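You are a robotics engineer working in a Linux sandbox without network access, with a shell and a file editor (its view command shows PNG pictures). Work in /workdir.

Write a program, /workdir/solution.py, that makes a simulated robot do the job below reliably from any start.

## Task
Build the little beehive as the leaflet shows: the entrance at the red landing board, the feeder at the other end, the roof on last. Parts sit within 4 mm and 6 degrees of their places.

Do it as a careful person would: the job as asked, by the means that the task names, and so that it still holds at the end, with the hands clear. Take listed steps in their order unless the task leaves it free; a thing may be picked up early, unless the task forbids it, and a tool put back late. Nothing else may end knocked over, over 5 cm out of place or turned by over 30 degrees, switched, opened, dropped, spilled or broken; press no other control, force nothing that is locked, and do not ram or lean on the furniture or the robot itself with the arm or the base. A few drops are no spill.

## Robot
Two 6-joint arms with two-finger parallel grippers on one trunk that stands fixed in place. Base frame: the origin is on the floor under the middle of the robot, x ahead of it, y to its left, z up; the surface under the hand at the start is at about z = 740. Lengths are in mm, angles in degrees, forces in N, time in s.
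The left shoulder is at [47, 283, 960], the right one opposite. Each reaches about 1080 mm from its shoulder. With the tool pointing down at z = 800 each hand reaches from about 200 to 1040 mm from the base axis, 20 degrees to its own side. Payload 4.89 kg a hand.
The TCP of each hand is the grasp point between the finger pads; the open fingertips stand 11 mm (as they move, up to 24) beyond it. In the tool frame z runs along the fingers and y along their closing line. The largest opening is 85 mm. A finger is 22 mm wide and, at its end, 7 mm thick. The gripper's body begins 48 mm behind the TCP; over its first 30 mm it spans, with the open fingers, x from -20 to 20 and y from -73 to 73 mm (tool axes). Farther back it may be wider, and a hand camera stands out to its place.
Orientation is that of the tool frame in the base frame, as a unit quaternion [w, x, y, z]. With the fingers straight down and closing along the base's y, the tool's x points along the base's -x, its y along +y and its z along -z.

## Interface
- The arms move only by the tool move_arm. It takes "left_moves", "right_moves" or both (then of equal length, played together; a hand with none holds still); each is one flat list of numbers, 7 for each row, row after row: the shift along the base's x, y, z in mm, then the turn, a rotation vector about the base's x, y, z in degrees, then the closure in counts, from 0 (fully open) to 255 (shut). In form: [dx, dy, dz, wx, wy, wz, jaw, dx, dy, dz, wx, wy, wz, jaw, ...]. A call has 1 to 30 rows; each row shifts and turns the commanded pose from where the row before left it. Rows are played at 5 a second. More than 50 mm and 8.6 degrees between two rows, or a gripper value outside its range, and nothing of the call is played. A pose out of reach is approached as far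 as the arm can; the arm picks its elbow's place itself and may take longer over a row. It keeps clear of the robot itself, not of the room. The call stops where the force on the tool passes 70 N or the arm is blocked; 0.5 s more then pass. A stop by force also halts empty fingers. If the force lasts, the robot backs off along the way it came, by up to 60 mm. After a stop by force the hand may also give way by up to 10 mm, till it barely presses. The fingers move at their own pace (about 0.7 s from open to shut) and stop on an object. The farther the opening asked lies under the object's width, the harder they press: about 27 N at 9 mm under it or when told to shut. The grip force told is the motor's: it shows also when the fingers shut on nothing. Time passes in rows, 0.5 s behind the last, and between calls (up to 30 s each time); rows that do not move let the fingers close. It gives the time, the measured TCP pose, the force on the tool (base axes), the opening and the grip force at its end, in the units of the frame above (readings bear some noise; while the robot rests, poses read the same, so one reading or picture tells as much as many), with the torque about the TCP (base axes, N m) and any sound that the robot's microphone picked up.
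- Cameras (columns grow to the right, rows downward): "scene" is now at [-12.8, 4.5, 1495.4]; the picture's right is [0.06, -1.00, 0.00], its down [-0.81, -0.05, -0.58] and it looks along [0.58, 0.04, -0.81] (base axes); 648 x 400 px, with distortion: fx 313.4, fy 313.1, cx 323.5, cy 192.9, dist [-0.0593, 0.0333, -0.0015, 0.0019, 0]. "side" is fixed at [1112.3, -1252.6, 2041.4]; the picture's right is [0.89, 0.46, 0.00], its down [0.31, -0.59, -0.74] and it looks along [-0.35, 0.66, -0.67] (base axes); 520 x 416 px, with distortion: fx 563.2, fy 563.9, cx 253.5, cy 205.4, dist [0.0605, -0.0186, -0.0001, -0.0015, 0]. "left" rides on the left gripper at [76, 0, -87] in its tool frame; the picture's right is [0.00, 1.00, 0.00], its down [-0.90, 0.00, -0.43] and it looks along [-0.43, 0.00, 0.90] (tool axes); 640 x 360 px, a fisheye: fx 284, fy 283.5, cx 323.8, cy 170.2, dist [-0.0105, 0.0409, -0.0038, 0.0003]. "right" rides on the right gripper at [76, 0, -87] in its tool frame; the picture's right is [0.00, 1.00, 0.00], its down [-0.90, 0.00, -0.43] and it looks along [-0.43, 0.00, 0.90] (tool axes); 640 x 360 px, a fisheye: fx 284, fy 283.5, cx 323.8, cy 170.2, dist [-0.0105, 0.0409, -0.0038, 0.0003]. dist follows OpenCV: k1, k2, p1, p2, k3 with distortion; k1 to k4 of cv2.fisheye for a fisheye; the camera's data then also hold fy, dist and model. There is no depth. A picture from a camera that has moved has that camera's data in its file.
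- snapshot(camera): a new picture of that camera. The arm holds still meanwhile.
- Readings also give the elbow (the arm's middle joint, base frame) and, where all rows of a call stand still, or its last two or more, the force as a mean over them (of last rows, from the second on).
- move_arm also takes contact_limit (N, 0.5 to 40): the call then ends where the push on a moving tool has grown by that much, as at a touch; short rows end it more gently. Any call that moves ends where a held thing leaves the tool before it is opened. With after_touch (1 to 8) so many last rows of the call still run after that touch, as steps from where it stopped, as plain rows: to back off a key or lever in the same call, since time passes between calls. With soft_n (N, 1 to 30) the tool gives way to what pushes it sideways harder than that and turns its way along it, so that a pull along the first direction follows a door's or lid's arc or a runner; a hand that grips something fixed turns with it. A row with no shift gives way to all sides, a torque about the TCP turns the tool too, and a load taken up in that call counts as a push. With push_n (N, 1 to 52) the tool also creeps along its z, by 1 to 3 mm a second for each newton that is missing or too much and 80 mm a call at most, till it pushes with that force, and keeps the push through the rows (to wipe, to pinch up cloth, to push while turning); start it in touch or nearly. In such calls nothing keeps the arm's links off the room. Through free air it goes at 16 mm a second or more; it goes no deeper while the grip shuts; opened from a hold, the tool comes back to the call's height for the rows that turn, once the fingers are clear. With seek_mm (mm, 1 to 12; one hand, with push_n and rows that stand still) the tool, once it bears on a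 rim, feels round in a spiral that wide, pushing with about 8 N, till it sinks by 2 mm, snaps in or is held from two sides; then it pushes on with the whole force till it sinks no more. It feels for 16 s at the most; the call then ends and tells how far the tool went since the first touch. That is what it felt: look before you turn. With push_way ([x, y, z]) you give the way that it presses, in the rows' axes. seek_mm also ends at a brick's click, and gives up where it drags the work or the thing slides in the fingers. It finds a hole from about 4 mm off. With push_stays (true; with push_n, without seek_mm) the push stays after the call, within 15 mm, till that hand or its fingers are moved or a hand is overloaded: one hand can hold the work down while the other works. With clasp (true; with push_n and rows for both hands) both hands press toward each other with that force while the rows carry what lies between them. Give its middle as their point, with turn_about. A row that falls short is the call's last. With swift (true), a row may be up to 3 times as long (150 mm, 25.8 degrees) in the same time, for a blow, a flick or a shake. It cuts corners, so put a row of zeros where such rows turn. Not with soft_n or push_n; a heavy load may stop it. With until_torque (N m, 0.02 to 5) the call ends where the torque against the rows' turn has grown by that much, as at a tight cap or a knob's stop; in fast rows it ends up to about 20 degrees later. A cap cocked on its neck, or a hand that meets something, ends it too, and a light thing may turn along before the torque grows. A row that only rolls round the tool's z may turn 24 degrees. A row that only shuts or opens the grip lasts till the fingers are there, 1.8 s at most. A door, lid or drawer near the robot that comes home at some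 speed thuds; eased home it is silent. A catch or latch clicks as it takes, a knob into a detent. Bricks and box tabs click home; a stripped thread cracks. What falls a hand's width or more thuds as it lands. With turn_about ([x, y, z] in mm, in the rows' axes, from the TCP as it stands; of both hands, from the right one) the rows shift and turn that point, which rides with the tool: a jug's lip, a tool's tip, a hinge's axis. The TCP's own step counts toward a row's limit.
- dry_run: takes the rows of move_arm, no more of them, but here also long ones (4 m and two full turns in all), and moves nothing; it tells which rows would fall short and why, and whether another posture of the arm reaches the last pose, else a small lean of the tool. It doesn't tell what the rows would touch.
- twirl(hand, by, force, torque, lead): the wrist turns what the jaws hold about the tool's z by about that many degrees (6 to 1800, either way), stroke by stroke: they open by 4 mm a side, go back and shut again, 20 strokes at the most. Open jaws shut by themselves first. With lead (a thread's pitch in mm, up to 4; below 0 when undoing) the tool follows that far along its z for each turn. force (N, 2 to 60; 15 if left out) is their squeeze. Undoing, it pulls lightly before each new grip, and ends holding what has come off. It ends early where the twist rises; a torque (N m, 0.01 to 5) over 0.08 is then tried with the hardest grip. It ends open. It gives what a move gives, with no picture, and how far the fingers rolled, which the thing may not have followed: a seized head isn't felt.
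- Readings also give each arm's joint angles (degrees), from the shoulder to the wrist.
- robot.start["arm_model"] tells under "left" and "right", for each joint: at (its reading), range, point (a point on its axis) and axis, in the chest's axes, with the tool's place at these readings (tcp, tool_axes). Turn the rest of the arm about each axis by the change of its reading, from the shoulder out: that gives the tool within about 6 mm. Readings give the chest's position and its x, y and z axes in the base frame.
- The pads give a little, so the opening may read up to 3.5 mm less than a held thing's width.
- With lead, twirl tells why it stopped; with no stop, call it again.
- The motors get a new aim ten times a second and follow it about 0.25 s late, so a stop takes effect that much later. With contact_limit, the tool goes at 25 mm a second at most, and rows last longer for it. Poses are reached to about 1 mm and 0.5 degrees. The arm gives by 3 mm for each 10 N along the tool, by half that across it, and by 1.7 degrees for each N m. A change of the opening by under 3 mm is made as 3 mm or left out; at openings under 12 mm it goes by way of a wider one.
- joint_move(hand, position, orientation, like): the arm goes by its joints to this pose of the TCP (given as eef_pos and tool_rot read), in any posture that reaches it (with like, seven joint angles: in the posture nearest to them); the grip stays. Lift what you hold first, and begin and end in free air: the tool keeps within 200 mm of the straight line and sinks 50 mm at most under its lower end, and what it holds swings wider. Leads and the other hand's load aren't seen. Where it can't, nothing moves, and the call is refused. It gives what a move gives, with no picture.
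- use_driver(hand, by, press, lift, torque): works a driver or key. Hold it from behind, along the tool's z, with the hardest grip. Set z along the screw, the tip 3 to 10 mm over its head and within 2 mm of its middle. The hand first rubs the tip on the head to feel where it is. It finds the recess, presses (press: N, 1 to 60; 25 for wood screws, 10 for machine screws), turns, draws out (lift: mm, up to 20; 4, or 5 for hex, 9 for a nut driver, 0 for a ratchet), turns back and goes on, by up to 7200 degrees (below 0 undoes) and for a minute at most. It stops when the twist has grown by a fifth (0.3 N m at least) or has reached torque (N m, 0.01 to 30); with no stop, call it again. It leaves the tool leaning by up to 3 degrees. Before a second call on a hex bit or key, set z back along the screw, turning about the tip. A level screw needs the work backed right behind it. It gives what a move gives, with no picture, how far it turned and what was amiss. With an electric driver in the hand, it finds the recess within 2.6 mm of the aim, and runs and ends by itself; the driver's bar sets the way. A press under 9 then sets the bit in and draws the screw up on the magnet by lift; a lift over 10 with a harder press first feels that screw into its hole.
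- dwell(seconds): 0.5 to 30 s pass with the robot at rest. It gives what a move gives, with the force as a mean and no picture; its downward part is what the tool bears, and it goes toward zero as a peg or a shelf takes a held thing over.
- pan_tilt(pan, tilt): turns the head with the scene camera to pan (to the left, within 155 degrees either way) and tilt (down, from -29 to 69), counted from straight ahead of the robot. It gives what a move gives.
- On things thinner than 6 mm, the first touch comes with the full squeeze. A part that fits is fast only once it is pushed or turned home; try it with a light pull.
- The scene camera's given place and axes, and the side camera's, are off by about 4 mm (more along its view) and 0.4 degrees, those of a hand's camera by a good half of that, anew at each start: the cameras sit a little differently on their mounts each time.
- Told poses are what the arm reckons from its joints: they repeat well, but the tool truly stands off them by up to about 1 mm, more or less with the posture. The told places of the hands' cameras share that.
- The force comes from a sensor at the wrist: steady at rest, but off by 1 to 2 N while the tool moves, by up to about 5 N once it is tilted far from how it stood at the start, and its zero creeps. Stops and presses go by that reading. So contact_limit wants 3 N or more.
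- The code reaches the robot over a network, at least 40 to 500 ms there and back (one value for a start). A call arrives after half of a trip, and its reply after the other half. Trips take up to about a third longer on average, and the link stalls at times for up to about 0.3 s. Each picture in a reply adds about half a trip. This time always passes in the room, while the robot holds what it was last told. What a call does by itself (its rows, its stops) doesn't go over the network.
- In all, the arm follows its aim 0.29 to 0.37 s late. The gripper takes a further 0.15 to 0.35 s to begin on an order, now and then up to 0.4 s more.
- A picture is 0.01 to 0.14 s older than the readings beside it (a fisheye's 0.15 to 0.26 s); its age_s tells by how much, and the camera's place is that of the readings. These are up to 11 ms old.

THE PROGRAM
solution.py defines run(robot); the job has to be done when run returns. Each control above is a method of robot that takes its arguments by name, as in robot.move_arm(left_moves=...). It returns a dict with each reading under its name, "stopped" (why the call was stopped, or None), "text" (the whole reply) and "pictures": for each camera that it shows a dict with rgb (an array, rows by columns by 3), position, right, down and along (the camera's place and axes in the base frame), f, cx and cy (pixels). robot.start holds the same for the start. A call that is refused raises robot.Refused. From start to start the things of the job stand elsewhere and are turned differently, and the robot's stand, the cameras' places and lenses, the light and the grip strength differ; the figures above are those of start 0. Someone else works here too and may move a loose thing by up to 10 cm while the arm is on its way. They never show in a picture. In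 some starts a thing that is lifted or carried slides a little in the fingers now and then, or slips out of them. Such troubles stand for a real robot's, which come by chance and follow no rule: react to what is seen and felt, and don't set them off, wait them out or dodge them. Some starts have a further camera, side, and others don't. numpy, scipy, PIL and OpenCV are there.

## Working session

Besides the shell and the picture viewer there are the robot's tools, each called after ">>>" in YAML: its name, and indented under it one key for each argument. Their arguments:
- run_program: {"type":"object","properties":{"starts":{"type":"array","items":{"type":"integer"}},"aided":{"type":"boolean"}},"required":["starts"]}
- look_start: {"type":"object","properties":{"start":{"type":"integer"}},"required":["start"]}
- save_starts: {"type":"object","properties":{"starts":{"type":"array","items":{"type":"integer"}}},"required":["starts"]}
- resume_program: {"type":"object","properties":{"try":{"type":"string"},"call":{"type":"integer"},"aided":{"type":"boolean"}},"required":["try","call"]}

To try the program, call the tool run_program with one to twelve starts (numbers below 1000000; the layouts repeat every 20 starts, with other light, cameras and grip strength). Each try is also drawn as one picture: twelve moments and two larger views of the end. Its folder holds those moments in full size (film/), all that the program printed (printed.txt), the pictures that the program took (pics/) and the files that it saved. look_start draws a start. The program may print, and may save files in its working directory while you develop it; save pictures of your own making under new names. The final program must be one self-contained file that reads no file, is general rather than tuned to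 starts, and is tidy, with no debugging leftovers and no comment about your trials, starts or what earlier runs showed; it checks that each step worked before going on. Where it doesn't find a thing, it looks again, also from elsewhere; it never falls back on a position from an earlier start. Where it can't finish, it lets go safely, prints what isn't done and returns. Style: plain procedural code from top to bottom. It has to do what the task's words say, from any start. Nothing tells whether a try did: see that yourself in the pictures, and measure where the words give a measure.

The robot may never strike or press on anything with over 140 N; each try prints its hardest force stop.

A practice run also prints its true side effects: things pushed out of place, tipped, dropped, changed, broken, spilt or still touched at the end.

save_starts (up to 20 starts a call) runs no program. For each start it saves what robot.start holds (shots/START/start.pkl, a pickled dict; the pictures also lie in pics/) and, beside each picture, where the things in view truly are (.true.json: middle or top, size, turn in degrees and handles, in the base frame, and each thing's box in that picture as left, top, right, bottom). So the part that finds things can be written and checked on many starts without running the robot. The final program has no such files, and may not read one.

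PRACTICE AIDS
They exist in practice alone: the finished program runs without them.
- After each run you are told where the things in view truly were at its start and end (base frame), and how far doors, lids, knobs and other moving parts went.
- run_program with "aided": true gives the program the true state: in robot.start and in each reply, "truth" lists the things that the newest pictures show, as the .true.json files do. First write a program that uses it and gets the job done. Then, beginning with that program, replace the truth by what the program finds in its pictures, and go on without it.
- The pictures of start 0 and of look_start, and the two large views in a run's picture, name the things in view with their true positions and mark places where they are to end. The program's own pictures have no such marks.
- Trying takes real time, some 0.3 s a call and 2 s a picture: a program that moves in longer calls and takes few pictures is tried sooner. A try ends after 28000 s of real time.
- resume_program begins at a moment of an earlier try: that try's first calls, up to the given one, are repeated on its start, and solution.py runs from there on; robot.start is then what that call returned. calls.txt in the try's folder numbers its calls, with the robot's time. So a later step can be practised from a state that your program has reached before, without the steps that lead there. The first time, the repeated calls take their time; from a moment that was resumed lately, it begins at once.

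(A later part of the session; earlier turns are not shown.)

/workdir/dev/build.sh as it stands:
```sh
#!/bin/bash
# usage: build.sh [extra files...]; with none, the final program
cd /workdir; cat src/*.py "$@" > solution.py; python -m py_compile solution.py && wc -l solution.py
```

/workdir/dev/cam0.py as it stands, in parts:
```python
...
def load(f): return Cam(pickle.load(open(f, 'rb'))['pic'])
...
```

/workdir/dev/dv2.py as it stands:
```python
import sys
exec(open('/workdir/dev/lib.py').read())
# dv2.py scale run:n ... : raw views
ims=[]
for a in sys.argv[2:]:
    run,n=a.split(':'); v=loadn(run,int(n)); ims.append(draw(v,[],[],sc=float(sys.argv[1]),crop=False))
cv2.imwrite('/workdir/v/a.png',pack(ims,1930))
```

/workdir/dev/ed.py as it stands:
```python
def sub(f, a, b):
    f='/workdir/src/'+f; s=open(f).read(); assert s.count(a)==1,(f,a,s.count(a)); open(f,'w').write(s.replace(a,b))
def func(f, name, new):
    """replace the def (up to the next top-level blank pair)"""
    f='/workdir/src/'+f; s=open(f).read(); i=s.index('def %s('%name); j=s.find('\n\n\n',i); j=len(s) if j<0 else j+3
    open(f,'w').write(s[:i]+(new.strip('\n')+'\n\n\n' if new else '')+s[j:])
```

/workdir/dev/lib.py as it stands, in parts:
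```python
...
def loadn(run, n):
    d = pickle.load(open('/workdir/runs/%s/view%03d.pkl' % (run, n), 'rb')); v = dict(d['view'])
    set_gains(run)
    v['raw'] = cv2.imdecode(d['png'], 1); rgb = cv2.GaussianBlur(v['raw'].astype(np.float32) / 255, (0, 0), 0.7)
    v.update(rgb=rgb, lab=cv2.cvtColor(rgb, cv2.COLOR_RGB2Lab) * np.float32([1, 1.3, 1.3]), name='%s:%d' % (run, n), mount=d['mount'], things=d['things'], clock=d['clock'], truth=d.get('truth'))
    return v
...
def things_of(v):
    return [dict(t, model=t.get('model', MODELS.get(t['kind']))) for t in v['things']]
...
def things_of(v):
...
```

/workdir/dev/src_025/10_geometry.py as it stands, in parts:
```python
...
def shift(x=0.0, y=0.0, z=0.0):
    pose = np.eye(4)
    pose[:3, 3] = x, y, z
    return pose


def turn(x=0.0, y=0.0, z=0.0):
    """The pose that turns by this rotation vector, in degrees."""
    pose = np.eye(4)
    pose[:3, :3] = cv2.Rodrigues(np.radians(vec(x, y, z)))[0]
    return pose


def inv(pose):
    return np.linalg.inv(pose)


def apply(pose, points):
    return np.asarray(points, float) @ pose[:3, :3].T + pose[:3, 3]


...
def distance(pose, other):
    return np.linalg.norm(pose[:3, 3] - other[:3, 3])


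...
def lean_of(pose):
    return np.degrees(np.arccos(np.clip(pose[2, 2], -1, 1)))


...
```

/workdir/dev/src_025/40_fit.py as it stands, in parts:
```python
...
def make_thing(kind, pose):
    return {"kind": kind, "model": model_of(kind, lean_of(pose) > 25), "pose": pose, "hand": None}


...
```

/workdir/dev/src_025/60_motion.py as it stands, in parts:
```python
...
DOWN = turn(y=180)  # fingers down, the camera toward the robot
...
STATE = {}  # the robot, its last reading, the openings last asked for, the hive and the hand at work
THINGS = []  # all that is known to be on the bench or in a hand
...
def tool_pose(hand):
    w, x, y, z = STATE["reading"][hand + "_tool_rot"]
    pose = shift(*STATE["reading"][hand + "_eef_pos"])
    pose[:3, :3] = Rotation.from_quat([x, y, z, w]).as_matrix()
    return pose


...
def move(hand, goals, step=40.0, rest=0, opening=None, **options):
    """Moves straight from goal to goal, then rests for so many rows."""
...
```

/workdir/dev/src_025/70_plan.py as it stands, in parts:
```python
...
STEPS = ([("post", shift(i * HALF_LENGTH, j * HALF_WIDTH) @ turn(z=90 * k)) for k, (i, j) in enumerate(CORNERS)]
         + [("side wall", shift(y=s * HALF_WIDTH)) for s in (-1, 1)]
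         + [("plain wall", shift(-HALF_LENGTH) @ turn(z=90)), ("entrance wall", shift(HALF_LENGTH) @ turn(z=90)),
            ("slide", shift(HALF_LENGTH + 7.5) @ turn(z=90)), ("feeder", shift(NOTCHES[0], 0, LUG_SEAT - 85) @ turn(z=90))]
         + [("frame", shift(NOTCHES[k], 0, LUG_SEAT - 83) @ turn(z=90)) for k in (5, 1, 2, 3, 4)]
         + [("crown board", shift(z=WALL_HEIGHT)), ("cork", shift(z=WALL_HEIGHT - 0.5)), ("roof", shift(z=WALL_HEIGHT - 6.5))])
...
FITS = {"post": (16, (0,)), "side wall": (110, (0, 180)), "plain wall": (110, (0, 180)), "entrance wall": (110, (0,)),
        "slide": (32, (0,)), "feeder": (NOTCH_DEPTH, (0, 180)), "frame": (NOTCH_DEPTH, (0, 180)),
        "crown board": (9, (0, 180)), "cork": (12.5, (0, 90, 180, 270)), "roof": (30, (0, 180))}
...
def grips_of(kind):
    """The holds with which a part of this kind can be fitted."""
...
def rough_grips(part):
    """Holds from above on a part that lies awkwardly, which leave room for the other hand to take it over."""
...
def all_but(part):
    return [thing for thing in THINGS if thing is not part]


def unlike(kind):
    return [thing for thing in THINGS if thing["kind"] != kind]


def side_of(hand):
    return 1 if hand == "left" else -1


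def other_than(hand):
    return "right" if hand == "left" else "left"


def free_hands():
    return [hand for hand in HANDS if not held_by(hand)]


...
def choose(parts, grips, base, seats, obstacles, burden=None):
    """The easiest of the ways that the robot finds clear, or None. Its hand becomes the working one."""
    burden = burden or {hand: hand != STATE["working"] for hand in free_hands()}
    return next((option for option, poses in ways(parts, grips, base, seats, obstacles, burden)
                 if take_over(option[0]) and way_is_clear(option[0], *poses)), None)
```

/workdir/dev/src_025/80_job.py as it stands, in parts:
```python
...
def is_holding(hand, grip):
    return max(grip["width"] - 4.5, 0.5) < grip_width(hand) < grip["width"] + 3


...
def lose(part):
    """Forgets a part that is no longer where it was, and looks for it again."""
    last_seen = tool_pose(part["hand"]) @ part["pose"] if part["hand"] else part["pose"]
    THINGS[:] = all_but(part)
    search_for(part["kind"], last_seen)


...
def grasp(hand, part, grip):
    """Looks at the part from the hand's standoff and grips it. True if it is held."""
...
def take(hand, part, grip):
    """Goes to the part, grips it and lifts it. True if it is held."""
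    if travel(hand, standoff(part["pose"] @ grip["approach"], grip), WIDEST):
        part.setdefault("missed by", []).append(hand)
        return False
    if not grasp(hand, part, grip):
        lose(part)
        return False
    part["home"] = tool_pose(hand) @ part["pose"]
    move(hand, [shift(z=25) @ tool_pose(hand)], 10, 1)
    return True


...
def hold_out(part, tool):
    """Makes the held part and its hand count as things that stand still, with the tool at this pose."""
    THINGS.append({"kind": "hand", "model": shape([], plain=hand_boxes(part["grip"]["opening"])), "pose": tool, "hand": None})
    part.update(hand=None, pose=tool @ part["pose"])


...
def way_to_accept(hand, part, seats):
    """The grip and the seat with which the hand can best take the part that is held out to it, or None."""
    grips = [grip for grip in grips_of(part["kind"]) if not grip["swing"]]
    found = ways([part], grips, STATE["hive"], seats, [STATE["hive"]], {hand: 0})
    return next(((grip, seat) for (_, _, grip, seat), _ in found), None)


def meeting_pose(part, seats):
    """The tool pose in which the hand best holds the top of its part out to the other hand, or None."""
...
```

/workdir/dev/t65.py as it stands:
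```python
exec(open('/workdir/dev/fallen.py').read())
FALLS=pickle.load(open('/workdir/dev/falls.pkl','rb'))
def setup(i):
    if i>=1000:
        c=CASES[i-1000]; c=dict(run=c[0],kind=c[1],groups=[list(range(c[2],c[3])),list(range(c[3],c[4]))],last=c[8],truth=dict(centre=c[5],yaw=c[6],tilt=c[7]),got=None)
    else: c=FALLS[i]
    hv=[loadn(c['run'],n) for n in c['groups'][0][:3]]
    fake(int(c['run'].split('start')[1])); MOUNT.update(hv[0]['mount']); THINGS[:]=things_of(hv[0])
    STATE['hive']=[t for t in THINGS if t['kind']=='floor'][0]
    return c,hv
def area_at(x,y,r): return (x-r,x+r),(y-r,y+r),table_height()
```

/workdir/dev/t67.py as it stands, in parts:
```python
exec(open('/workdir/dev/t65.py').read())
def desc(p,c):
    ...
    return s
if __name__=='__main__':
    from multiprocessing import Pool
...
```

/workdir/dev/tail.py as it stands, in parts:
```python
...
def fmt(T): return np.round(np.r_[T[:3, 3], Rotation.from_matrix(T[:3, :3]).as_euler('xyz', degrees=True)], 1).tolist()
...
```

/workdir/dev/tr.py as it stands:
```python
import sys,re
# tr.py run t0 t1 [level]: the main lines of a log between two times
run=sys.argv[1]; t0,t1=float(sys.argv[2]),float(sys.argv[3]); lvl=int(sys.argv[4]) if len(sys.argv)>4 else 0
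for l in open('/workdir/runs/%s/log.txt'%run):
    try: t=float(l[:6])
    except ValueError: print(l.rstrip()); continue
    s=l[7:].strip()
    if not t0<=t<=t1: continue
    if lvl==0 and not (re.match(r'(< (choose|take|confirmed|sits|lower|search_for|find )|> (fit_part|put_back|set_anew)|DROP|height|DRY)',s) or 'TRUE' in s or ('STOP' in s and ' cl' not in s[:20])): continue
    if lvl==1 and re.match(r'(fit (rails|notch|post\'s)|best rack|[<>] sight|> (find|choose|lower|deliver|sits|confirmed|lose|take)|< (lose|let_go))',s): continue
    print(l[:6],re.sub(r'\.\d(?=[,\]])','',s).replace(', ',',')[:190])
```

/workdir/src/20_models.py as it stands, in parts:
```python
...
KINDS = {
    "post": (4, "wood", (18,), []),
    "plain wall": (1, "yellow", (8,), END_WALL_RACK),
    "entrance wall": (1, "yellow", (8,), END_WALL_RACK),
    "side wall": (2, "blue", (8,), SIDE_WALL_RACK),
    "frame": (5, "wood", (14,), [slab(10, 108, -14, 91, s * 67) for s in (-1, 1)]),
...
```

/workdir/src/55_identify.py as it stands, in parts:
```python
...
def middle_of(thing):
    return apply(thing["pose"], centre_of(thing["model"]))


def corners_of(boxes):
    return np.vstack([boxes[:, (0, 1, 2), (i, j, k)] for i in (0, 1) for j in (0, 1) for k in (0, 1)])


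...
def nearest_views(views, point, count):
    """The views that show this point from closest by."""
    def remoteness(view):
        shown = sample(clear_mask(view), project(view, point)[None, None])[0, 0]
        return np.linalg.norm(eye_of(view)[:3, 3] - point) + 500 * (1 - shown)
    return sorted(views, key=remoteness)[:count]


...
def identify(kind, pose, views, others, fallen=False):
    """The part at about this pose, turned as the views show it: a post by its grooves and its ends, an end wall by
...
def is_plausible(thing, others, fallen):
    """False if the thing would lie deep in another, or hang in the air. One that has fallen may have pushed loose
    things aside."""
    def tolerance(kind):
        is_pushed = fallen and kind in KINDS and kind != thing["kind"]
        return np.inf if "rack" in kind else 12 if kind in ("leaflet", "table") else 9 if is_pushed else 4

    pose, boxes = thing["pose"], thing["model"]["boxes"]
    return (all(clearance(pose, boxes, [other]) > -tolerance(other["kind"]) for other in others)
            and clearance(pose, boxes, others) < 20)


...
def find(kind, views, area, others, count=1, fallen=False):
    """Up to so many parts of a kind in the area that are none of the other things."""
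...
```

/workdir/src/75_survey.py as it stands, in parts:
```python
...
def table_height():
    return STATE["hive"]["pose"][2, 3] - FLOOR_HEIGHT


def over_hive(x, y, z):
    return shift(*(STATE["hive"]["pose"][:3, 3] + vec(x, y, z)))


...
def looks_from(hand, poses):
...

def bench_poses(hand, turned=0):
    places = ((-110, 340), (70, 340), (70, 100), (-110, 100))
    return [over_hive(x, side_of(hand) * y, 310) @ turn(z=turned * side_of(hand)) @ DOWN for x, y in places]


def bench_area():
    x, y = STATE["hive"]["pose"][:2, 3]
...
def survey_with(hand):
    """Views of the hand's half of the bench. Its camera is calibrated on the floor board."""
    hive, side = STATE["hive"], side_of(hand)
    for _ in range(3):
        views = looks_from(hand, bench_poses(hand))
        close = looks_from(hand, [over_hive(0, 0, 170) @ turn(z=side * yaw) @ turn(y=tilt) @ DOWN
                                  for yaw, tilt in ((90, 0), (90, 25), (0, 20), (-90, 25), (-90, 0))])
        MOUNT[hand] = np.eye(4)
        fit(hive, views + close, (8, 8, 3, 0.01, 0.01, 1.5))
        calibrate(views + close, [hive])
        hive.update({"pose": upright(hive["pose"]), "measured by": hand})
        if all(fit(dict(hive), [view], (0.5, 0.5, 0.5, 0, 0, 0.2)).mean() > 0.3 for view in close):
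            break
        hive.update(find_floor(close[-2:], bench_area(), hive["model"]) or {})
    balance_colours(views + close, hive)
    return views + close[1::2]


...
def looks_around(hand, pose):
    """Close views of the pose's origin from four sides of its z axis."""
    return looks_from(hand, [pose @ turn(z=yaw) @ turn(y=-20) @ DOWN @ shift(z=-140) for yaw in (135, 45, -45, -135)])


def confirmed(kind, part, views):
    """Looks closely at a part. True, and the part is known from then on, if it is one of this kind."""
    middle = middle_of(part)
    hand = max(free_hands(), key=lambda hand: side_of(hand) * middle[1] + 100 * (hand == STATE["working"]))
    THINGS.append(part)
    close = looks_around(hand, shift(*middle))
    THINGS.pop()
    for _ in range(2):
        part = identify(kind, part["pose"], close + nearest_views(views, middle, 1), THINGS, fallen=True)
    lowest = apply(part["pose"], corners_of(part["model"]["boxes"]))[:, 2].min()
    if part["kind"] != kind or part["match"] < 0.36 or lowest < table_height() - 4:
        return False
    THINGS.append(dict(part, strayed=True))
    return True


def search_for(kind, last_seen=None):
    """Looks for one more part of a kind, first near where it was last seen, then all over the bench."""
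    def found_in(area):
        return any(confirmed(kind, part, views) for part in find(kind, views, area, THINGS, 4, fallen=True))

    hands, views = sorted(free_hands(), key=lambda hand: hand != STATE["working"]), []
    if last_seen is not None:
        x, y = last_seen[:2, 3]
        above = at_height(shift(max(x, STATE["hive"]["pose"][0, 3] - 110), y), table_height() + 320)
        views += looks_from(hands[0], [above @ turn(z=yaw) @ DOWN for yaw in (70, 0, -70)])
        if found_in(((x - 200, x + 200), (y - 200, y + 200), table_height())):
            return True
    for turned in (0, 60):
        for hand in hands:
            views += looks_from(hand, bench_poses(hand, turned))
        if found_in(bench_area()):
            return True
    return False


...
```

```bash
cd /workdir; sleep 200; cat /tmp/o67a.txt | tail -n +12; pgrep -f t67 | wc -l; python dev/dv2.py 1 025_start33:162 025_start33:163 025_start33:164 025_start24:107 025_start24:108 025_start24:109
```

```text
95 025_20 crown board tilt 6 (97s) [0.61 off 1 lean 174] CLOSE(62s) [0.49 off 1 lean 6]
76 024_24 entrance wall tilt 106 (41s) [0.34 off 176 lean 86][0.28 off 187 lean 92] CLOSE(67s) [0.56 off 1 lean 107]
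92 024_33 entrance wall tilt 85 (37s) [0.33 off 180 lean 13] CLOSE(71s) [0.54 off 0 lean 85]
70 022_63 plain wall tilt 88 (48s) [0.70 off 1 lean 88] CLOSE(71s) [0.58 off 1 lean 88]
85 024_28 plain wall tilt 87 (44s) [0.27 off 157 lean 8]
84 024_28 side wall tilt 116 (38s)  CLOSE(54s) [0.53 off 1 lean 116]
87 024_30 side wall tilt 71 (40s) [0.27 off 221 lean 88] CLOSE(50s) [0.55 off 1 lean 71]
60 020_6 side wall tilt 91 (39s)  CLOSE(45s) [0.50 off 1 lean 91]
83 024_27 post tilt 90 (42s) [0.60 off 2 lean 90][0.42 off 130 lean 85][0.42 off 67 lean 106][0.39 off 108 lean 95] CLOSE(81s) [0.53 off 1 lean 90]
101 025_24 post tilt 90 (42s) [0.66 off 1 lean 90][0.43 off 133 lean 83][0.38 off 170 lean 88][0.38 off 135 lean 98] CLOSE(77s) [0.54 off 1 lean 90]
0
```

View /workdir/v/a.png

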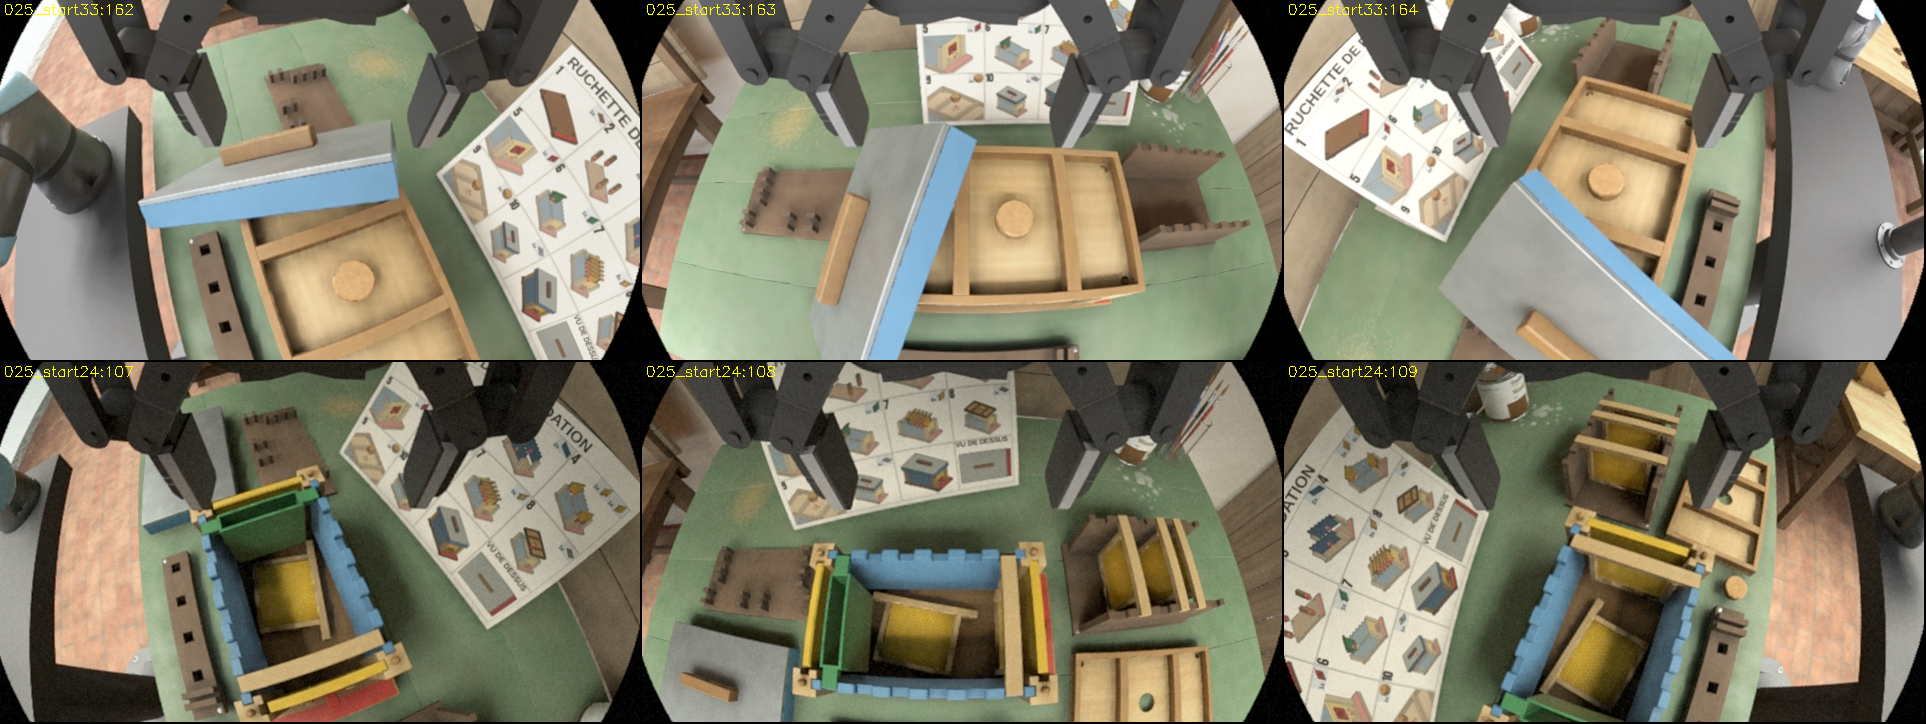

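```bash
cd /workdir; cat > /tmp/e5.py <<'E'
exec(open('/workdir/dev/ed.py').read())
func('75_survey.py','confirmed','''def hand_near(point):
    """The free hand that best looks at this point."""
    return max(free_hands(), key=lambda hand: side_of(hand) * point[1] + 100 * (hand == STATE["working"]))


def area_around(point, radius):
    return (point[0] - radius, point[0] + radius), (point[1] - radius, point[1] + radius), table_height()


def confirmed(kind, guess, views):
    """Looks closely at what may be a part of this kind. True, and the part is known from then on, if it is one."""
    middle = middle_of(guess)
    THINGS.append(guess)
    views = looks_around(hand_near(middle), shift(*middle)) + nearest_views(views, middle, 1)
    THINGS.pop()
    parts = [identify(kind, guess["pose"], views, THINGS, True)] + find(kind, views, area_around(middle, 50), THINGS, 1, True)
    part = max((identify(kind, part["pose"], views, THINGS, True) for part in parts), key=lambda part: part["match"])
    lowest = apply(part["pose"], corners_of(part["model"]["boxes"]))[:, 2].min()
    if part["kind"] != kind or part["match"] < 0.36 or lowest < table_height() - 4:
        return False
    THINGS.append(dict(part, strayed=True))
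    return True
''')
func('75_survey.py','search_for','''def search_for(kind, last_seen=None):
    """Looks for one more part of a kind, first near where it was last seen, then on each patch of the bench."""
    places = [over_hive(x, y, 0) for x, y in product((-70, 140), (0, -380, 380))]
    if last_seen is not None:
        places = sorted([last_seen] + places, key=lambda place: distance(place, last_seen))
    for x, y, _ in [place[:3, 3] for place in places]:
        above = shift(max(x, STATE["hive"]["pose"][0, 3] - 110), y, table_height() + 320)
        views = looks_from(hand_near((x, y)), [above @ turn(z=yaw) @ DOWN for yaw in (70, 0, -70)])
        if any(confirmed(kind, part, views) for part in find(kind, views, area_around((x, y), 200), THINGS, 3, True)):
            return True
    return False
''')
sub('75_survey.py','''def bench_poses(hand, turned=0):
    places = ((-110, 340), (70, 340), (70, 100), (-110, 100))
    return [over_hive(x, side_of(hand) * y, 310) @ turn(z=turned * side_of(hand)) @ DOWN for x, y in places]


''','')
sub('75_survey.py','''        views = looks_from(hand, bench_poses(hand))
''','''        views = looks_from(hand, [over_hive(x, side * y, 310) @ DOWN for x, y in ((-110, 340), (70, 340), (70, 100), (-110, 100))])
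''')
sub('80_job.py','''    if not grasp(hand, part, grip):
        lose(part)
        return False
    part["home"] = tool_pose(hand) @ part["pose"]
    move(hand, [shift(z=25) @ tool_pose(hand)], 10, 1)
    return True
''','''    if grasp(hand, part, grip):
        part["home"] = tool_pose(hand) @ part["pose"]
        move(hand, [shift(z=25) @ tool_pose(hand)], 10, 1)
        if is_holding(hand, grip):
            return True
    lose(part)
    return False
''')
E
python /tmp/e5.py
cat > dev/t68.py <<'E'
exec(open('/workdir/dev/t65.py').read())
def one(a):
    i,k=a; c,hv=setup(i); kind=c['kind']; tr=c['truth']; vs=[loadn(c['run'],n) for n in c['groups'][k]]; aim=apply(vs[0]['tool'],(0,0,140))
    g=things_of(vs[0])[-1]; t=time.time(); views=vs+nearest_views(hv,aim,1)
    P=[identify(kind,g['pose'],views,THINGS,True)]+find(kind,views,area_around(middle_of(g),50),THINGS,1,True); P=[identify(kind,p['pose'],views,THINGS,True) for p in P]
    return '%d/%d %s %s (%.0fs) '%(i,k,c['run'].replace('_start','_'),kind,time.time()-t)+''.join('[%.2f %s off %s lean %.0f low %.0f]'%(p['match'],p['kind'][:3],'%.0f'%np.linalg.norm(middle_of(p)-tr['centre']) if tr else np.round(middle_of(p)).tolist(),lean_of(p['pose']),apply(p['pose'],corners_of(p['model']['boxes']))[:,2].min()-740) for p in P)
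if __name__=='__main__':
    from multiprocessing import Pool
    with Pool(2) as P:
        for s in P.imap(one,[tuple(map(int,a.split('/'))) for a in sys.argv[1:]],1): print(s,flush=True)
E
timeout 570 python dev/t68.py 93/1 93/2 93/3 93/4 110/2 103/1 103/2 103/3 103/4 109/1 109/2 109/3 113/1 107/1 95/1 111/1 88/1 88/2 72/1 72/2 91/1 78/1
```

```text
93/1 025_20 feeder (27s) [0.35 fee off 2 lean 92 low -1][0.35 fee off 2 lean 92 low -1]
93/2 025_20 feeder (26s) [0.28 fee off 1 lean 90 low 0][0.34 fee off 2 lean 92 low -1]
93/3 025_20 feeder (26s) [0.28 fee off 1 lean 90 low 0][0.33 fee off 1 lean 89 low -1]
93/4 025_20 feeder (25s) [0.11 fee off 41 lean 79 low 21][0.38 fee off 2 lean 92 low -2]multiprocessing.pool.RemoteTraceback: 
"""
Traceback (most recent call last):
  File "/workdir/dev/t68.py", line 3, in one
    i,k=a; c,hv=setup(i); kind=c['kind']; tr=c['truth']; vs=[loadn(c['run'],n) for n in c['groups'][k]]; aim=apply(vs[0]['tool'],(0,0,140))
                                                                                        ~~~~~~~~~~~^^^
IndexError: list index out of range
"""

The above exception was the direct cause of the following exception:

Traceback (most recent call last):
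  File "/workdir/dev/t68.py", line 10, in <module>
    for s in P.imap(one,[tuple(map(int,a.split('/'))) for a in sys.argv[1:]],1): print(s,flush=True)
             ~~~~~~^^^^^^^^^^^^^^^^^^^^^^^^^^^^^^^^^^^^^^^^^^^^^^^^^^^^^^^^^^^^
IndexError: list index out of range
```

```bash
cd /workdir; timeout 575 python dev/t68.py 110/1 103/1 103/2 103/3 103/4 109/1 109/2 109/3 113/1 107/1 95/1 111/1 88/1 88/2 72/1 72/2 91/1 78/1 2>&1 | tail -20
```

```text
110/1 025_33 feeder (20s) [0.48 fee off 1 lean 76 low 23][0.31 fee off 7 lean 165 low 26]
103/1 025_24 frame (29s) [0.16 fra off 299 lean 28 low 31]
103/2 025_24 frame (31s) [0.17 fra off 267 lean 88 low 3][0.26 fra off 286 lean 89 low 16]
103/3 025_24 frame (29s) [0.12 fra off 161 lean 28 low 0]
103/4 025_24 frame (32s) [0.26 fra off 261 lean 11 low 53][0.26 fra off 268 lean 14 low 34]
109/1 025_31 frame (27s) [0.14 fra off 221 lean 29 low 23][0.30 fra off 216 lean 19 low -9]
109/2 025_31 frame (24s) [0.20 fra off 207 lean 22 low 2]
109/3 025_31 frame (20s) [0.08 fra off 245 lean 4 low 40][0.26 fra off 320 lean 31 low -5]
113/1 025_33 roof (57s) [0.15 roo off [286.0, 162.0, 860.0] lean 79 low 26]
107/1 025_27 roof (52s) [0.11 roo off [313.0, 54.0, 832.0] lean 83 low -1]
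95/1 025_20 crown board (49s) [0.49 cro off 1 lean 6 low -0][0.49 cro off 1 lean 6 low -0]
111/1 025_33 frame (31s) [0.39 fra off 1 lean 90 low 0][0.39 fra off 1 lean 90 low 0]
88/1 024_30 plain wall (61s) [0.15 pla off 62 lean 34 low -5][0.34 pla off 23 lean 1 low 8]
88/2 024_30 plain wall (57s) [0.14 pla off 75 lean 28 low 21][0.37 pla off 23 lean 1 low 8]
72/1 024_23 plain wall (60s) [0.17 pla off 62 lean 24 low 11][0.55 pla off 1 lean 1 low 8]
72/2 024_23 plain wall (57s) [0.18 pla off 162 lean 80 low 18][0.38 pla off 142 lean 10 low 8]
91/1 024_33 plain wall (56s) [0.12 pla off 65 lean 66 low -11][0.56 pla off 1 lean 87 low 29]
78/1 024_25 plain wall (50s) [0.20 pla off 166 lean 3 low 22][0.27 pla off 152 lean 93 low -15]
```

```bash
cd /workdir; cat > /tmp/e6.py <<'E'
exec(open('/workdir/dev/ed.py').read())
sub('55_identify.py','''        is_pushed = fallen and kind in KINDS and kind != thing["kind"]
''','''        is_pushed = fallen and kind in KINDS and KINDS[kind][1] != KINDS[thing["kind"]][1]
''')
sub('55_identify.py','''One that has fallen may have pushed loose
    things aside."""''','''One that has fallen may have pushed loose
    things aside, but must not be mistaken for one of its own colour."""''')
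sub('75_survey.py','part["match"] < 0.36','part["match"] < 0.32')
E
python /tmp/e6.py; cat dev/x5.py dev/x5a.py; for r in 20 27 31 33; do wc -l runs/025_start$r/calls.txt; done; grep -n "" runs/025_start27/calls.txt | awk -F'[ :]+' '$0 ~ /19[45][0-9]\./' | cut -c1-150 | head; grep -n "73[0-9]\.[0-9]" runs/025_start20/calls.txt | cut -c1-150 | head
```

```text
# ---- resume hook: _RESUME = (run, view, first step, last step, working hand)
def build_hive():
    run_, n, first, last, hand = _RESUME
    d = _pk.load(open('/workdir/runs/%s/view%03d.pkl' % (run_, n), 'rb'))
    rb = STATE['robot']
    if 'arm_model' not in rb.start: rb.start['arm_model'] = _pk.load(open('/workdir/shots/%d/start.pkl' % (int(run_.split('start')[1]) % 20), 'rb'))['arm_model']
    MOUNT.update(d['mount']); GAINS.update(d['gains']); _N[0] = 200
    THINGS[:] = [dict(t, model=t.get('model', MODELS.get(t['kind']))) for t in d['things']]
    STATE['hive'] = hive = THINGS[0]; STATE['working'] = hand
    for t in THINGS:
        if t['kind'] == 'rack' and 'holds' not in t:
            w = np.ptp(t['model']['boxes'][0, 0]); y = t['pose'][1, 3] - hive['pose'][1, 3]
            t['holds'] = 'side wall' if w > 200 else 'frame' if w < 100 else 'plain wall' if y > 310 else 'entrance wall'
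            t['model'] = shape([], plain=KINDS[t['holds']][3])
    for t in [t for t in THINGS if t['hand']]:
        STATE['opening'][t['hand']] = 0
        if not is_holding(t['hand'], t['grip']): lose(t)
    done = first
    while done < last and fit_part(*STEPS[done]): done += 1
    park(STATE['working'])
    return STEPS[done:]
_RESUME = ("022_start63", 50, 6, 9, "left")
853 runs/025_start20/calls.txt
920 runs/025_start27/calls.txt
640:640 1940.6 s move_arm
641:641 1943.6 s move_arm
642:642 1945.9 s move_arm
643:643 1948.1 s move_arm
644:644 1953.9 s move_arm
645:645 1955.7 s move_arm
646:646 1958.0 s move_arm
647:647 1958.4 s snapshot
271:271 734.1 s move_arm
272:272 735.9 s move_arm
273:273 738.0 s move_arm
274:274 738.2 s snapshotwc: runs/025_start31/calls.txt: No such file or directory
wc: runs/025_start33/calls.txt: No such file or directory
```

```bash
cd /workdir; cat dev/t62.py; cat > dev/t69.py <<'E'
exec(open('/workdir/dev/t65.py').read())
way_is_clear=lambda *a: True
take_over=lambda h: True
def gd(o): return '%s tilt %.0f w%d d%.0f cost %.1f pads %s %s'%(o[0],180-lean_of(o[1]['pose']@o[2]['approach']),o[2]['width'],o[2]['depth'],o[2]['cost'],np.round(o[2]['pads'][:3,3]).tolist(),'slant' if o[2]['swing'] else '')
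def one(i):
    c,hv=setup(i); kind=c['kind']; f='/workdir/dev/cases/f%d.pkl'%i
    if not os.path.exists(f):
        F=find(kind,hv,area_around(c['truth']['centre'] if c['truth'] else c['last'],60 if c['truth'] else 200),THINGS,1,True); pickle.dump(F[0]['pose'],open(f,'wb'))
    q=make_thing(kind,pickle.load(open(f,'rb'))); THINGS.append(q); hive=STATE['hive']; t=time.time()
    seat=[s_ for k,s_ in STEPS if k==kind][-1]; seats=[seat@turn(z=y) for y in FITS[kind][1]]
    s='%d %s %s %s: '%(i,c['run'],kind,np.round(fmt(q['pose'])).tolist())
    o=choose([q],grips_of(kind),hive,seats,unlike(kind))
    if o: return s+'DIRECT '+gd(o)
    R=rough_grips(q); o=choose([q],R,q,[shift()],all_but(q)); s+='%d rough (%.0fs) '%(len(R),time.time()-t)
    if not o: return s+'STUCK'
    s+=gd(o); q.update(hand=o[0],grip=o[2],pose=inv(o[2]['pose'])); STATE['reading']=dict(STATE['reading'],**{o[0]+'_grip_width':o[2]['width']})
    m=meeting_pose(q,seats)
    if m is None: return s+' NO MEETING %.0fs'%(time.time()-t)
    hold_out(q,m); w=way_to_accept(other_than(o[0]),q,seats)
    return s+' MEET giver z %s at %s part lean %.0f taker z %s %.0fs'%(np.round(m[:3,2],2),np.round(m[:3,3]),lean_of(q['pose']),np.round((q['pose']@w[0]['pose'])[:3,2],2),time.time()-t)
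if __name__=='__main__':
    from multiprocessing import Pool
    with Pool(2) as P:
        for s in P.imap(one,[int(a) for a in sys.argv[1:]],1): print(s,flush=True)
E
timeout 570 python dev/t69.py 107 113 93 108 110 0 111 83 101 2>&1 | tail -20
```

```text
import os; os.environ['OMP_NUM_THREADS']=os.environ['OPENBLAS_NUM_THREADS']='1'
exec(open('/workdir/dev/lib.py').read())
import time
way_is_clear=lambda *a: True
take_over=lambda h: True
def plan(q):
    kind=q['kind']; hive=STATE['hive']; t=time.time(); s=''
    seat=[s_ for k,s_ in STEPS if k==kind][-1]; seats=[seat@turn(z=y) for y in FITS[kind][1]]
    o=choose([q],grips_of(kind),hive,seats,unlike(kind))
    if o: return 'DIRECT %s tilt %.0f'%(o[0][0],180-lean_of(q['pose']@o[2]['pose']))
    G=rough_grips(q); o=choose([q],G,q,[shift()],all_but(q)); s='%d grips %.0fs '%(len(G),time.time()-t)
    if not o: return s+'STUCK'
    h,_,g,_=o; s+='%s tilt %.0f %s w%.0f d%.0f play %.1f at %s cost %.1f'%(h[0],180-lean_of(q['pose']@g['approach']),'slant' if g['swing'] else '',g['width'],g['depth'],(g['opening']-g['width'])/2,np.round(g['pads'][:3,3]),g['cost'])
    q.update(hand=h,grip=g,pose=inv(g['pose'])); STATE['reading']=dict(STATE['reading'],**{h+'_grip_width':g['width']})
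    P=meeting_pose(q,seats)
    if P is None: return s+' NO MEETING'
    hold_out(q,P); w=way_to_accept(other_than(h),q,seats); T=q['pose']@w[0]['pose']
    return s+' | giver z %s taker z %s d%.0f gap %.0f %.0fs'%(np.round(P[:3,2],1),np.round(T[:3,2],1),w[0]['depth'],separation(P,hand_boxes(g['opening']),T,hand_boxes(w[0]['opening']),np.zeros(3)),time.time()-t)
def one(f):
    c,T=pickle.load(open(f,'rb')); fake(int(c[0].split('start')[1])); THINGS[:]=T; STATE['hive']=[t for t in THINGS if t['kind']=='floor'][0]; q=THINGS[-1]
    return '%s %s lean %.0f: '%(f.split('/')[-1][4:-4],q['kind'],lean_of(q['pose']))+plan(q)
if __name__=='__main__':
    from multiprocessing import Pool
    with Pool(2) as P:
        for s in P.imap(one,sorted(glob.glob('/workdir/dev/cases/*.pkl')),1): print(s,flush=True)
107 025_start27 roof [413.0, 267.0, 802.0, 179.0, -3.0, 15.0]: 64 rough (1s) left tilt 3 w7 d24 cost 6.1 pads [-0.0, -86.0, 12.0]  MEET giver z [ 0.   -0.94  0.34] at [ 563.    2. 1039.] part lean 70 taker z [ 0.    0.94 -0.34] 1s
113 025_start33 roof [401.0, 248.0, 847.0, 44.0, 20.0, 160.0]: DIRECT left tilt 48 w20 d19 cost 0.0 pads [0.0, 0.0, 49.0] 
93 025_start20 feeder [732.0, 72.0, 753.0, 86.0, 1.0, -82.0]: 72 rough (2s) STUCK
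108 025_start31 feeder [456.0, 110.0, 813.0, -1.0, -74.0, -64.0]: 316 rough (6s) left tilt 16 w9 d14 cost 8.3 pads [65.0, -0.0, 89.0]  MEET giver z [-0.   -0.71 -0.71] at [ 520.   28. 1208.] part lean 45 taker z [-0.    0.71 -0.71] 7s
110 025_start33 feeder [482.0, 36.0, 813.0, -1.0, -75.0, -72.0]: 316 rough (7s) left tilt 15 w9 d14 cost 8.3 pads [65.0, -0.0, 89.0]  MEET giver z [-0.   -0.71 -0.71] at [ 520.   28. 1208.] part lean 45 taker z [-0.    0.71 -0.71] 7s
0 016_start42 feeder [723.0, -394.0, 752.0, 90.0, 0.0, 103.0]: 72 rough (1s) right tilt 0 w9 d14 cost 7.6 pads [-64.0, 1.0, 90.0]  MEET giver z [ 0.    0.71 -0.71] at [ 584.   17. 1163.] part lean 45 taker z [ 0.   -0.71 -0.71] 1s
111 025_start33 frame [587.0, 81.0, 746.0, 90.0, -0.0, 12.0]: 88 rough (2s) left tilt 1 w7 d4 cost 10.0 pads [47.0, 5.0, 44.0]  MEET giver z [ 0.   -0.71 -0.71] at [ 568.   21. 1138.] part lean 45 taker z [ 0.    0.71 -0.71] 2s
83 024_start27 post [375.0, -153.0, 756.0, -172.0, 90.0, 100.0]: 80 rough (3s) right tilt 0 w28 d4 cost 9.4 pads [-12.0, 0.0, 55.0]  MEET giver z [ 0.    0.71 -0.71] at [ 520.  -21. 1147.] part lean 45 taker z [-0.   -0.71 -0.71] 3s
101 025_start24 post [667.0, -88.0, 780.0, -90.0, 1.0, 176.0]: 80 rough (2s) right tilt 1 w27 d14 cost 4.1 pads [-0.0, -7.0, 8.0]  MEET giver z [-0.    0.71 -0.71] at [ 520.  -48. 1106.] part lean 45 taker z [ 0.   -0.71 -0.71] 3s
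```

```bash
cd /workdir; echo '_RESUME = ("025_start27", 193, 17, 18, "left")' > dev/x5a.py; dev/build.sh dev/tail.py dev/x5.py dev/x5a.py
```

```text
1853 solution.py
```

>>> resume_program:
  try: "025_start27"
  call: 647
  aided: true

```text
start 27: the program ran to its end; ended at 3434 s after 280 calls; force stops 0; side effects: none; picture: runs/026_start27/film.png
truly, at the start (base frame, mm): grooved post middle [320.0, 30.0, 810.0], turned -90.0 degrees; grooved post middle [320.0, -28.0, 810.0], turned -90.0 degrees; grooved post middle [320.0, -86.0, 810.0], turned -90.0 degrees; grooved post middle [320.0, -144.0, 810.0], turned -90.0 degrees; notched side wall middle [602.0, 218.0, 803.0], turned -90.0 degrees; notched side wall middle [560.0, 218.0, 803.0], turned -90.0 degrees; plain end wall middle [518.0, 288.0, 803.0], turned -90.0 degrees; entrance wall middle [513.0, 148.0, 803.0], turned -90.0 degrees; entrance slide middle [320.0, -186.0, 781.0], turned 0.0 degrees; syrup feeder middle [552.0, -325.0, 799.0], turned -90.0 degrees; comb frame middle [552.0, -361.0, 800.0], turned -90.0 degrees; comb frame middle [552.0, -397.0, 800.0], turned -90.0 degrees; comb frame middle [552.0, -433.0, 800.0], turned -90.0 degrees; comb frame middle [552.0, -469.0, 800.0], turned -90.0 degrees; comb frame middle [552.0, -505.0, 800.0], turned -90.0 degrees; crown board middle [346.0, -427.0, 752.0], turned -87.0 degrees
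truly, at the end (base frame, mm): grooved post middle [418.0, -209.0, 816.0], turned 180.0 degrees; grooved post middle [418.0, 27.0, 816.0], turned 90.0 degrees; grooved post middle [552.0, 27.0, 816.0], turned 0.0 degrees; grooved post middle [552.0, -209.0, 816.0], turned -90.0 degrees; notched side wall middle [418.0, -91.0, 819.0], turned 90.0 degrees; notched side wall middle [552.0, -91.0, 819.0], turned 90.0 degrees; plain end wall middle [486.0, 27.0, 819.0], turned 0.0 degrees; entrance wall middle [485.0, -214.0, 819.0], turned 0.0 degrees; entrance slide middle [486.0, -225.0, 787.0], turned 0.0 degrees; syrup feeder middle [486.0, -1.0, 827.0], turned 90.0 degrees; comb frame middle [485.0, -145.0, 828.0], turned -90.0 degrees; comb frame middle [486.0, -37.0, 828.0], turned -90.0 degrees; comb frame middle [486.0, -109.0, 828.0], turned -90.0 degrees; comb frame middle [486.0, -73.0, 828.0], turned -90.0 degrees; comb frame middle [485.0, -181.0, 828.0], turned -90.0 degrees; crown board middle [485.0, -93.0, 886.0], turned -90.0 degrees
Not fitted: roof
```

```bash
cd /workdir; tail -1 runs/026_start27/log.txt; python dev/tr.py 026_start27 1900 2200 1 | cut -c1-200 | grep -v "fit roof" | head -90
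```

```text
3433.3  END real 4633 cpu 1627
1958.4 > search_for (roof,[433,62,927,-0,-0,10])
1963.3 . 1 l 18  [433,62,1058] err [0,0,-0] [0,-0,0] F [0,0,-0] [-0.02,0.05,-0.01] w 85.1 0.0
1963.3 LOOK 201 left
1968.4 . 3 l 16  [433,61,1059] err [0,-0,-0] [0,-0,0] F [0,0,-0] [-0.03,0.02,0] w 85.1 0.0
1968.4 LOOK 202 left
1973.4 . 5 l 16  [433,62,1059] err [0,0,-0] [0,0,-0] F [0,0,-0] [-0.08,0.06,0.01] w 85.1 0.0
1973.4 LOOK 203 left
1973.4 < find (roof[412,266,802,179,-3,15]m0.56)
2011.1 . 7 l 30  [448,232,1059] err [0,-0,0] [-0,0,0] F [1,0,-0] [0.03,0.19,0.06] w 85.1 0.0
2013.9 . 8 l 9  [447,233,905] err [-0,0,0] [0,-0,0] F [1,0,-0] [0.03,0.26,0.07] w 85.1 0.0
2013.9 LOOK 204 left
2019.6 . 10 l 19  [379,232,904] err [-0,-0,-0] [-0,0,0] F [0,0,-0] [-0.02,0.08,0.02] w 85.1 0.0
2019.6 LOOK 205 left
2025.2 . 12 l 19  [380,301,905] err [-0,0,0] [-0,-0,-0] F [-0,0,-0] [-0.11,-0.14,0.02] w 85.1 0.0
2025.2 LOOK 206 left
2030.7 . 14 l 19  [447,301,905] err [-0,0,0] [-0,-0,0] F [-0,0,-0] [-0.09,-0.04,0.05] w 85.1 0.0
2030.7 LOOK 207 left
2030.7 < find (roof[411,266,802,179,-3,15]m0.48)
2030.7 < confirmed True roof[411,266,802,179,-3,15]m0.48
2030.7 < search_for True
2030.7 > fit_part (roof,[0,0,103,0,0,0])
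2030.7 < choose None
2030.7 < choose (left,roof[411,266,802,179,-3,15]m0.48,grip[-0,-86,-0,0,0,180],[0,0,0,0,0,0])
2030.7 > measure_hive (right)
2030.7 > park (left)
2068.3 . 17 l 27  [429,599,1078] err [-0,-0,-0] [-0,-0,-0] F [0,0,-0] [0.04,0.06,0.02] w 85.1 0.0
2068.3 < park True
2074.0 . 18 r 23  [484,-89,987] err [-0,0,0] [0,-0,-0] F [-0,0,1] [-0.05,-0.08,0.08] w 85.1 0.0
2074.0 LOOK 208 right
2081.9 . 20 r 30  [484,-88,987] err [-0,0,0] [0,0,0] F [0,0,1] [-0.05,0.02,0.07] w 85.1 0.0
2081.9 LOOK 209 right
2081.9 best floor  1 d [1,0,-0,0,0,-0] sup 0.48
2081.9 best floor  1 d [1,0,-0,0,0,-0] sup 0.48
2081.9 fit floor  d [0.01,0.01,-0.01,0,0,-0.01] sup 0.48 n 719 [484,-90,763,-0,-0,-90]
2081.9 < measure_hive None
2081.9 > park (right)
2089.6 . 22 r 19  [430,-600,1078] err [0,-0,-0] [0,0,-0] F [0,0,0] [-0.11,0.05,0.06] w 85.1 0.0
2089.6 < park True
2094.5 . 23 l 19  [387,349,846] err [0,-0,-0] [0,0,0] F [-0,1,-0] [-0.13,-0.02,0.01] w 85.1 0.0
2094.5 > grasp (left,roof[411,266,802,179,-3,15]m0.48,grip[-0,-86,-0,0,0,180])
2094.5 LOOK 210 left
2098.0 . 25 l 4  [387,349,846] err [0,0,0] [0,-0,0] F [0,0,-0] [-0.11,0.02,0.02] w 16.5 0.0
2099.8 . 26 l 4  [387,350,829] err [-0,0,0] [-0,0,0] F [-0,0,-0] [-0.02,-0.04,0.02] w 16.5 0.0
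2103.3 . 27 l 12 cl6 [389,350,801] err [-0,-0,-0] [-0,0,0] F [0,0,-0] [-0,0,0] w 16.5 0.0
2105.8 . 28 l 4  [389,350,801] err [-0,0,0] [0,0,-0] F [0,0,-0] [-0.07,0.14,-0.02] w 6.9 24.0
2105.8 < grasp True roof[-0,-86,0,0,0,-180]m0.47
2108.1 . 29 l 6  [389,350,826] err [-0,0,-0] [0,-0,-0] F [0,0,-4] [0.31,0.13,-0.01] w 7.3 24.0
2108.1 < take True roof[-0,-86,0,0,0,-180]m0.47
2108.1 > hand_over (roof[-0,-86,0,0,0,-180]m0.47,([0,0,103,0,0,0],[0,0,103,0,0,180]))
2108.1 > meeting_pose (roof[-0,-86,0,0,0,-180]m0.47,([0,0,103,0,0,0],[0,0,103,0,0,180]))
2108.1 < meeting_pose [594,12,1068,-53,54,-149]
2115.0 . 30 l 30  [562,65,1067] err [-32,52,-0] [17,7,-3] F [0,-0,-1] [0.46,-0.28,0.04] w 7.3 24.0 SHORT out of reach,approached as far as the arm can: row 27 (row 27: joint 6 at its end (1 is at t
2115.0 > put_back (roof[-0,-86,0,0,0,-180]m0.47)
2122.5 . 31 l 30  [405,322,1068] err [-0,1,0] [0,0,0] F [-0,0,-4] [0.26,-0.03,0] w 7.3 24.0
2126.1 . 32 l 13  [389,350,901] err [0,-0,-0] [-0,-0,-0] F [0,0,-3] [0.28,0.13,0.02] w 7.3 24.0
2133.2 . 33 l 30 cl6 [389,350,815] err [-0,0,0] [0,-0,-0] F [0,0,-3] [0,0.08,0.02] w 7.3 24.0
2135.6 . 34 l 6 cl6 [389,350,801] err [0,0,2] [-0,-0,-0] F [-0,0,-3] [0.15,-0.01,0] w 6.9 24.0 STOP row 6 (left hand):  row's line
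2135.6 > let_go (roof[-0,-86,0,0,0,-180]m0.47)
2137.8 . 35 l 4  [389,349,801] err [0,-1,-0] [0,0,-0] F [0,1,-0] [-0.11,0.05,0.01] w 11.6 0.0
2140.3 . 36 l 7  [386,350,846] err [-0,0,-0] [0,0,0] F [0,0,-0] [-0.09,0.07,-0.01] w 11.6 0.0
2143.1 . 37 l 4  [386,350,846] err [0,0,-0] [-0,0,0] F [0,0,-0] [-0.05,0.06,-0.01] w 85.1 0.0
2143.1 < put_back None
2143.1 < hand_over None
2143.1 < choose None
2143.1 < choose (left,roof[412,267,803,178,-3,15]m0.47,grip[-0,-86,-0,0,0,180],[0,0,0,0,0,0])
2143.1 > measure_hive (right)
2143.1 > park (left)
2149.2 . 39 l 16  [430,600,1079] err [0,0,-0] [-0,-0,-0] F [0,0,-0] [-0,0,0.03] w 85.1 0.0
2149.2 < park True
2155.0 . 40 r 23  [483,-89,987] err [-0,0,0] [-0,0,-0] F [0,0,1] [-0.06,0,0.07] w 85.1 0.0
2155.0 LOOK 211 right
2162.8 . 42 r 30  [484,-89,986] err [-0,0,-0] [-0,0,0] F [0,0,1] [-0.06,0.06,0.06] w 85.1 0.0
2162.8 LOOK 212 right
2162.8 best floor  1 d [-0,0,0,0,0,-0] sup 0.45
2162.8 best floor  1 d [-0,0,0,0,0,-0] sup 0.45
2162.8 fit floor  d [0,0,0.15,0,0,-0] sup 0.45 n 710 [484,-90,763,-0,-0,-90]
2162.8 < measure_hive None
2162.8 > park (right)
2170.7 . 44 r 19  [429,-601,1079] err [-0,-1,0] [0,-0,-0] F [0,0,0] [-0.11,0.01,0.04] w 85.1 0.0
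2170.7 < park True
2175.6 . 45 l 19  [387,351,846] err [0,0,0] [0,0,0] F [0,1,-0] [-0.21,0.04,0] w 85.1 0.0
2175.6 > grasp (left,roof[412,267,803,178,-3,15]m0.47,grip[-0,-86,-0,0,0,180])
2175.6 LOOK 213 left
2179.5 . 47 l 4  [387,351,846] err [0,0,0] [-0,0,0] F [0,1,-0] [-0.18,0.03,0.01] w 16.8 0.0
2181.3 . 48 l 4  [388,349,830] err [0,-0,-0] [-0,0,0] F [-0,0,-0] [-0.07,-0.03,0.03] w 16.8 0.0
2184.6 . 49 l 11 cl6 [390,349,802] err [0,-0,0] [0,-0,0] F [0,0,-0] [-0.11,0.03,0.01] w 16.8 0.0
2186.8 . 50 l 4  [390,349,802] err [0,0,0] [-0,-0,-0] F [0,0,-0] [-0,0.13,0.02] w 6.9 24.0
2186.8 < grasp True roof[0,-86,0,0,0,-180]m0.40
2189.1 . 51 l 6  [390,350,827] err [0,0,-0] [0,0,0] F [-0,0,-4] [0.22,0.05,-0.01] w 7.3 24.0
2189.1 < take True roof[0,-86,0,0,0,-180]m0.40
```

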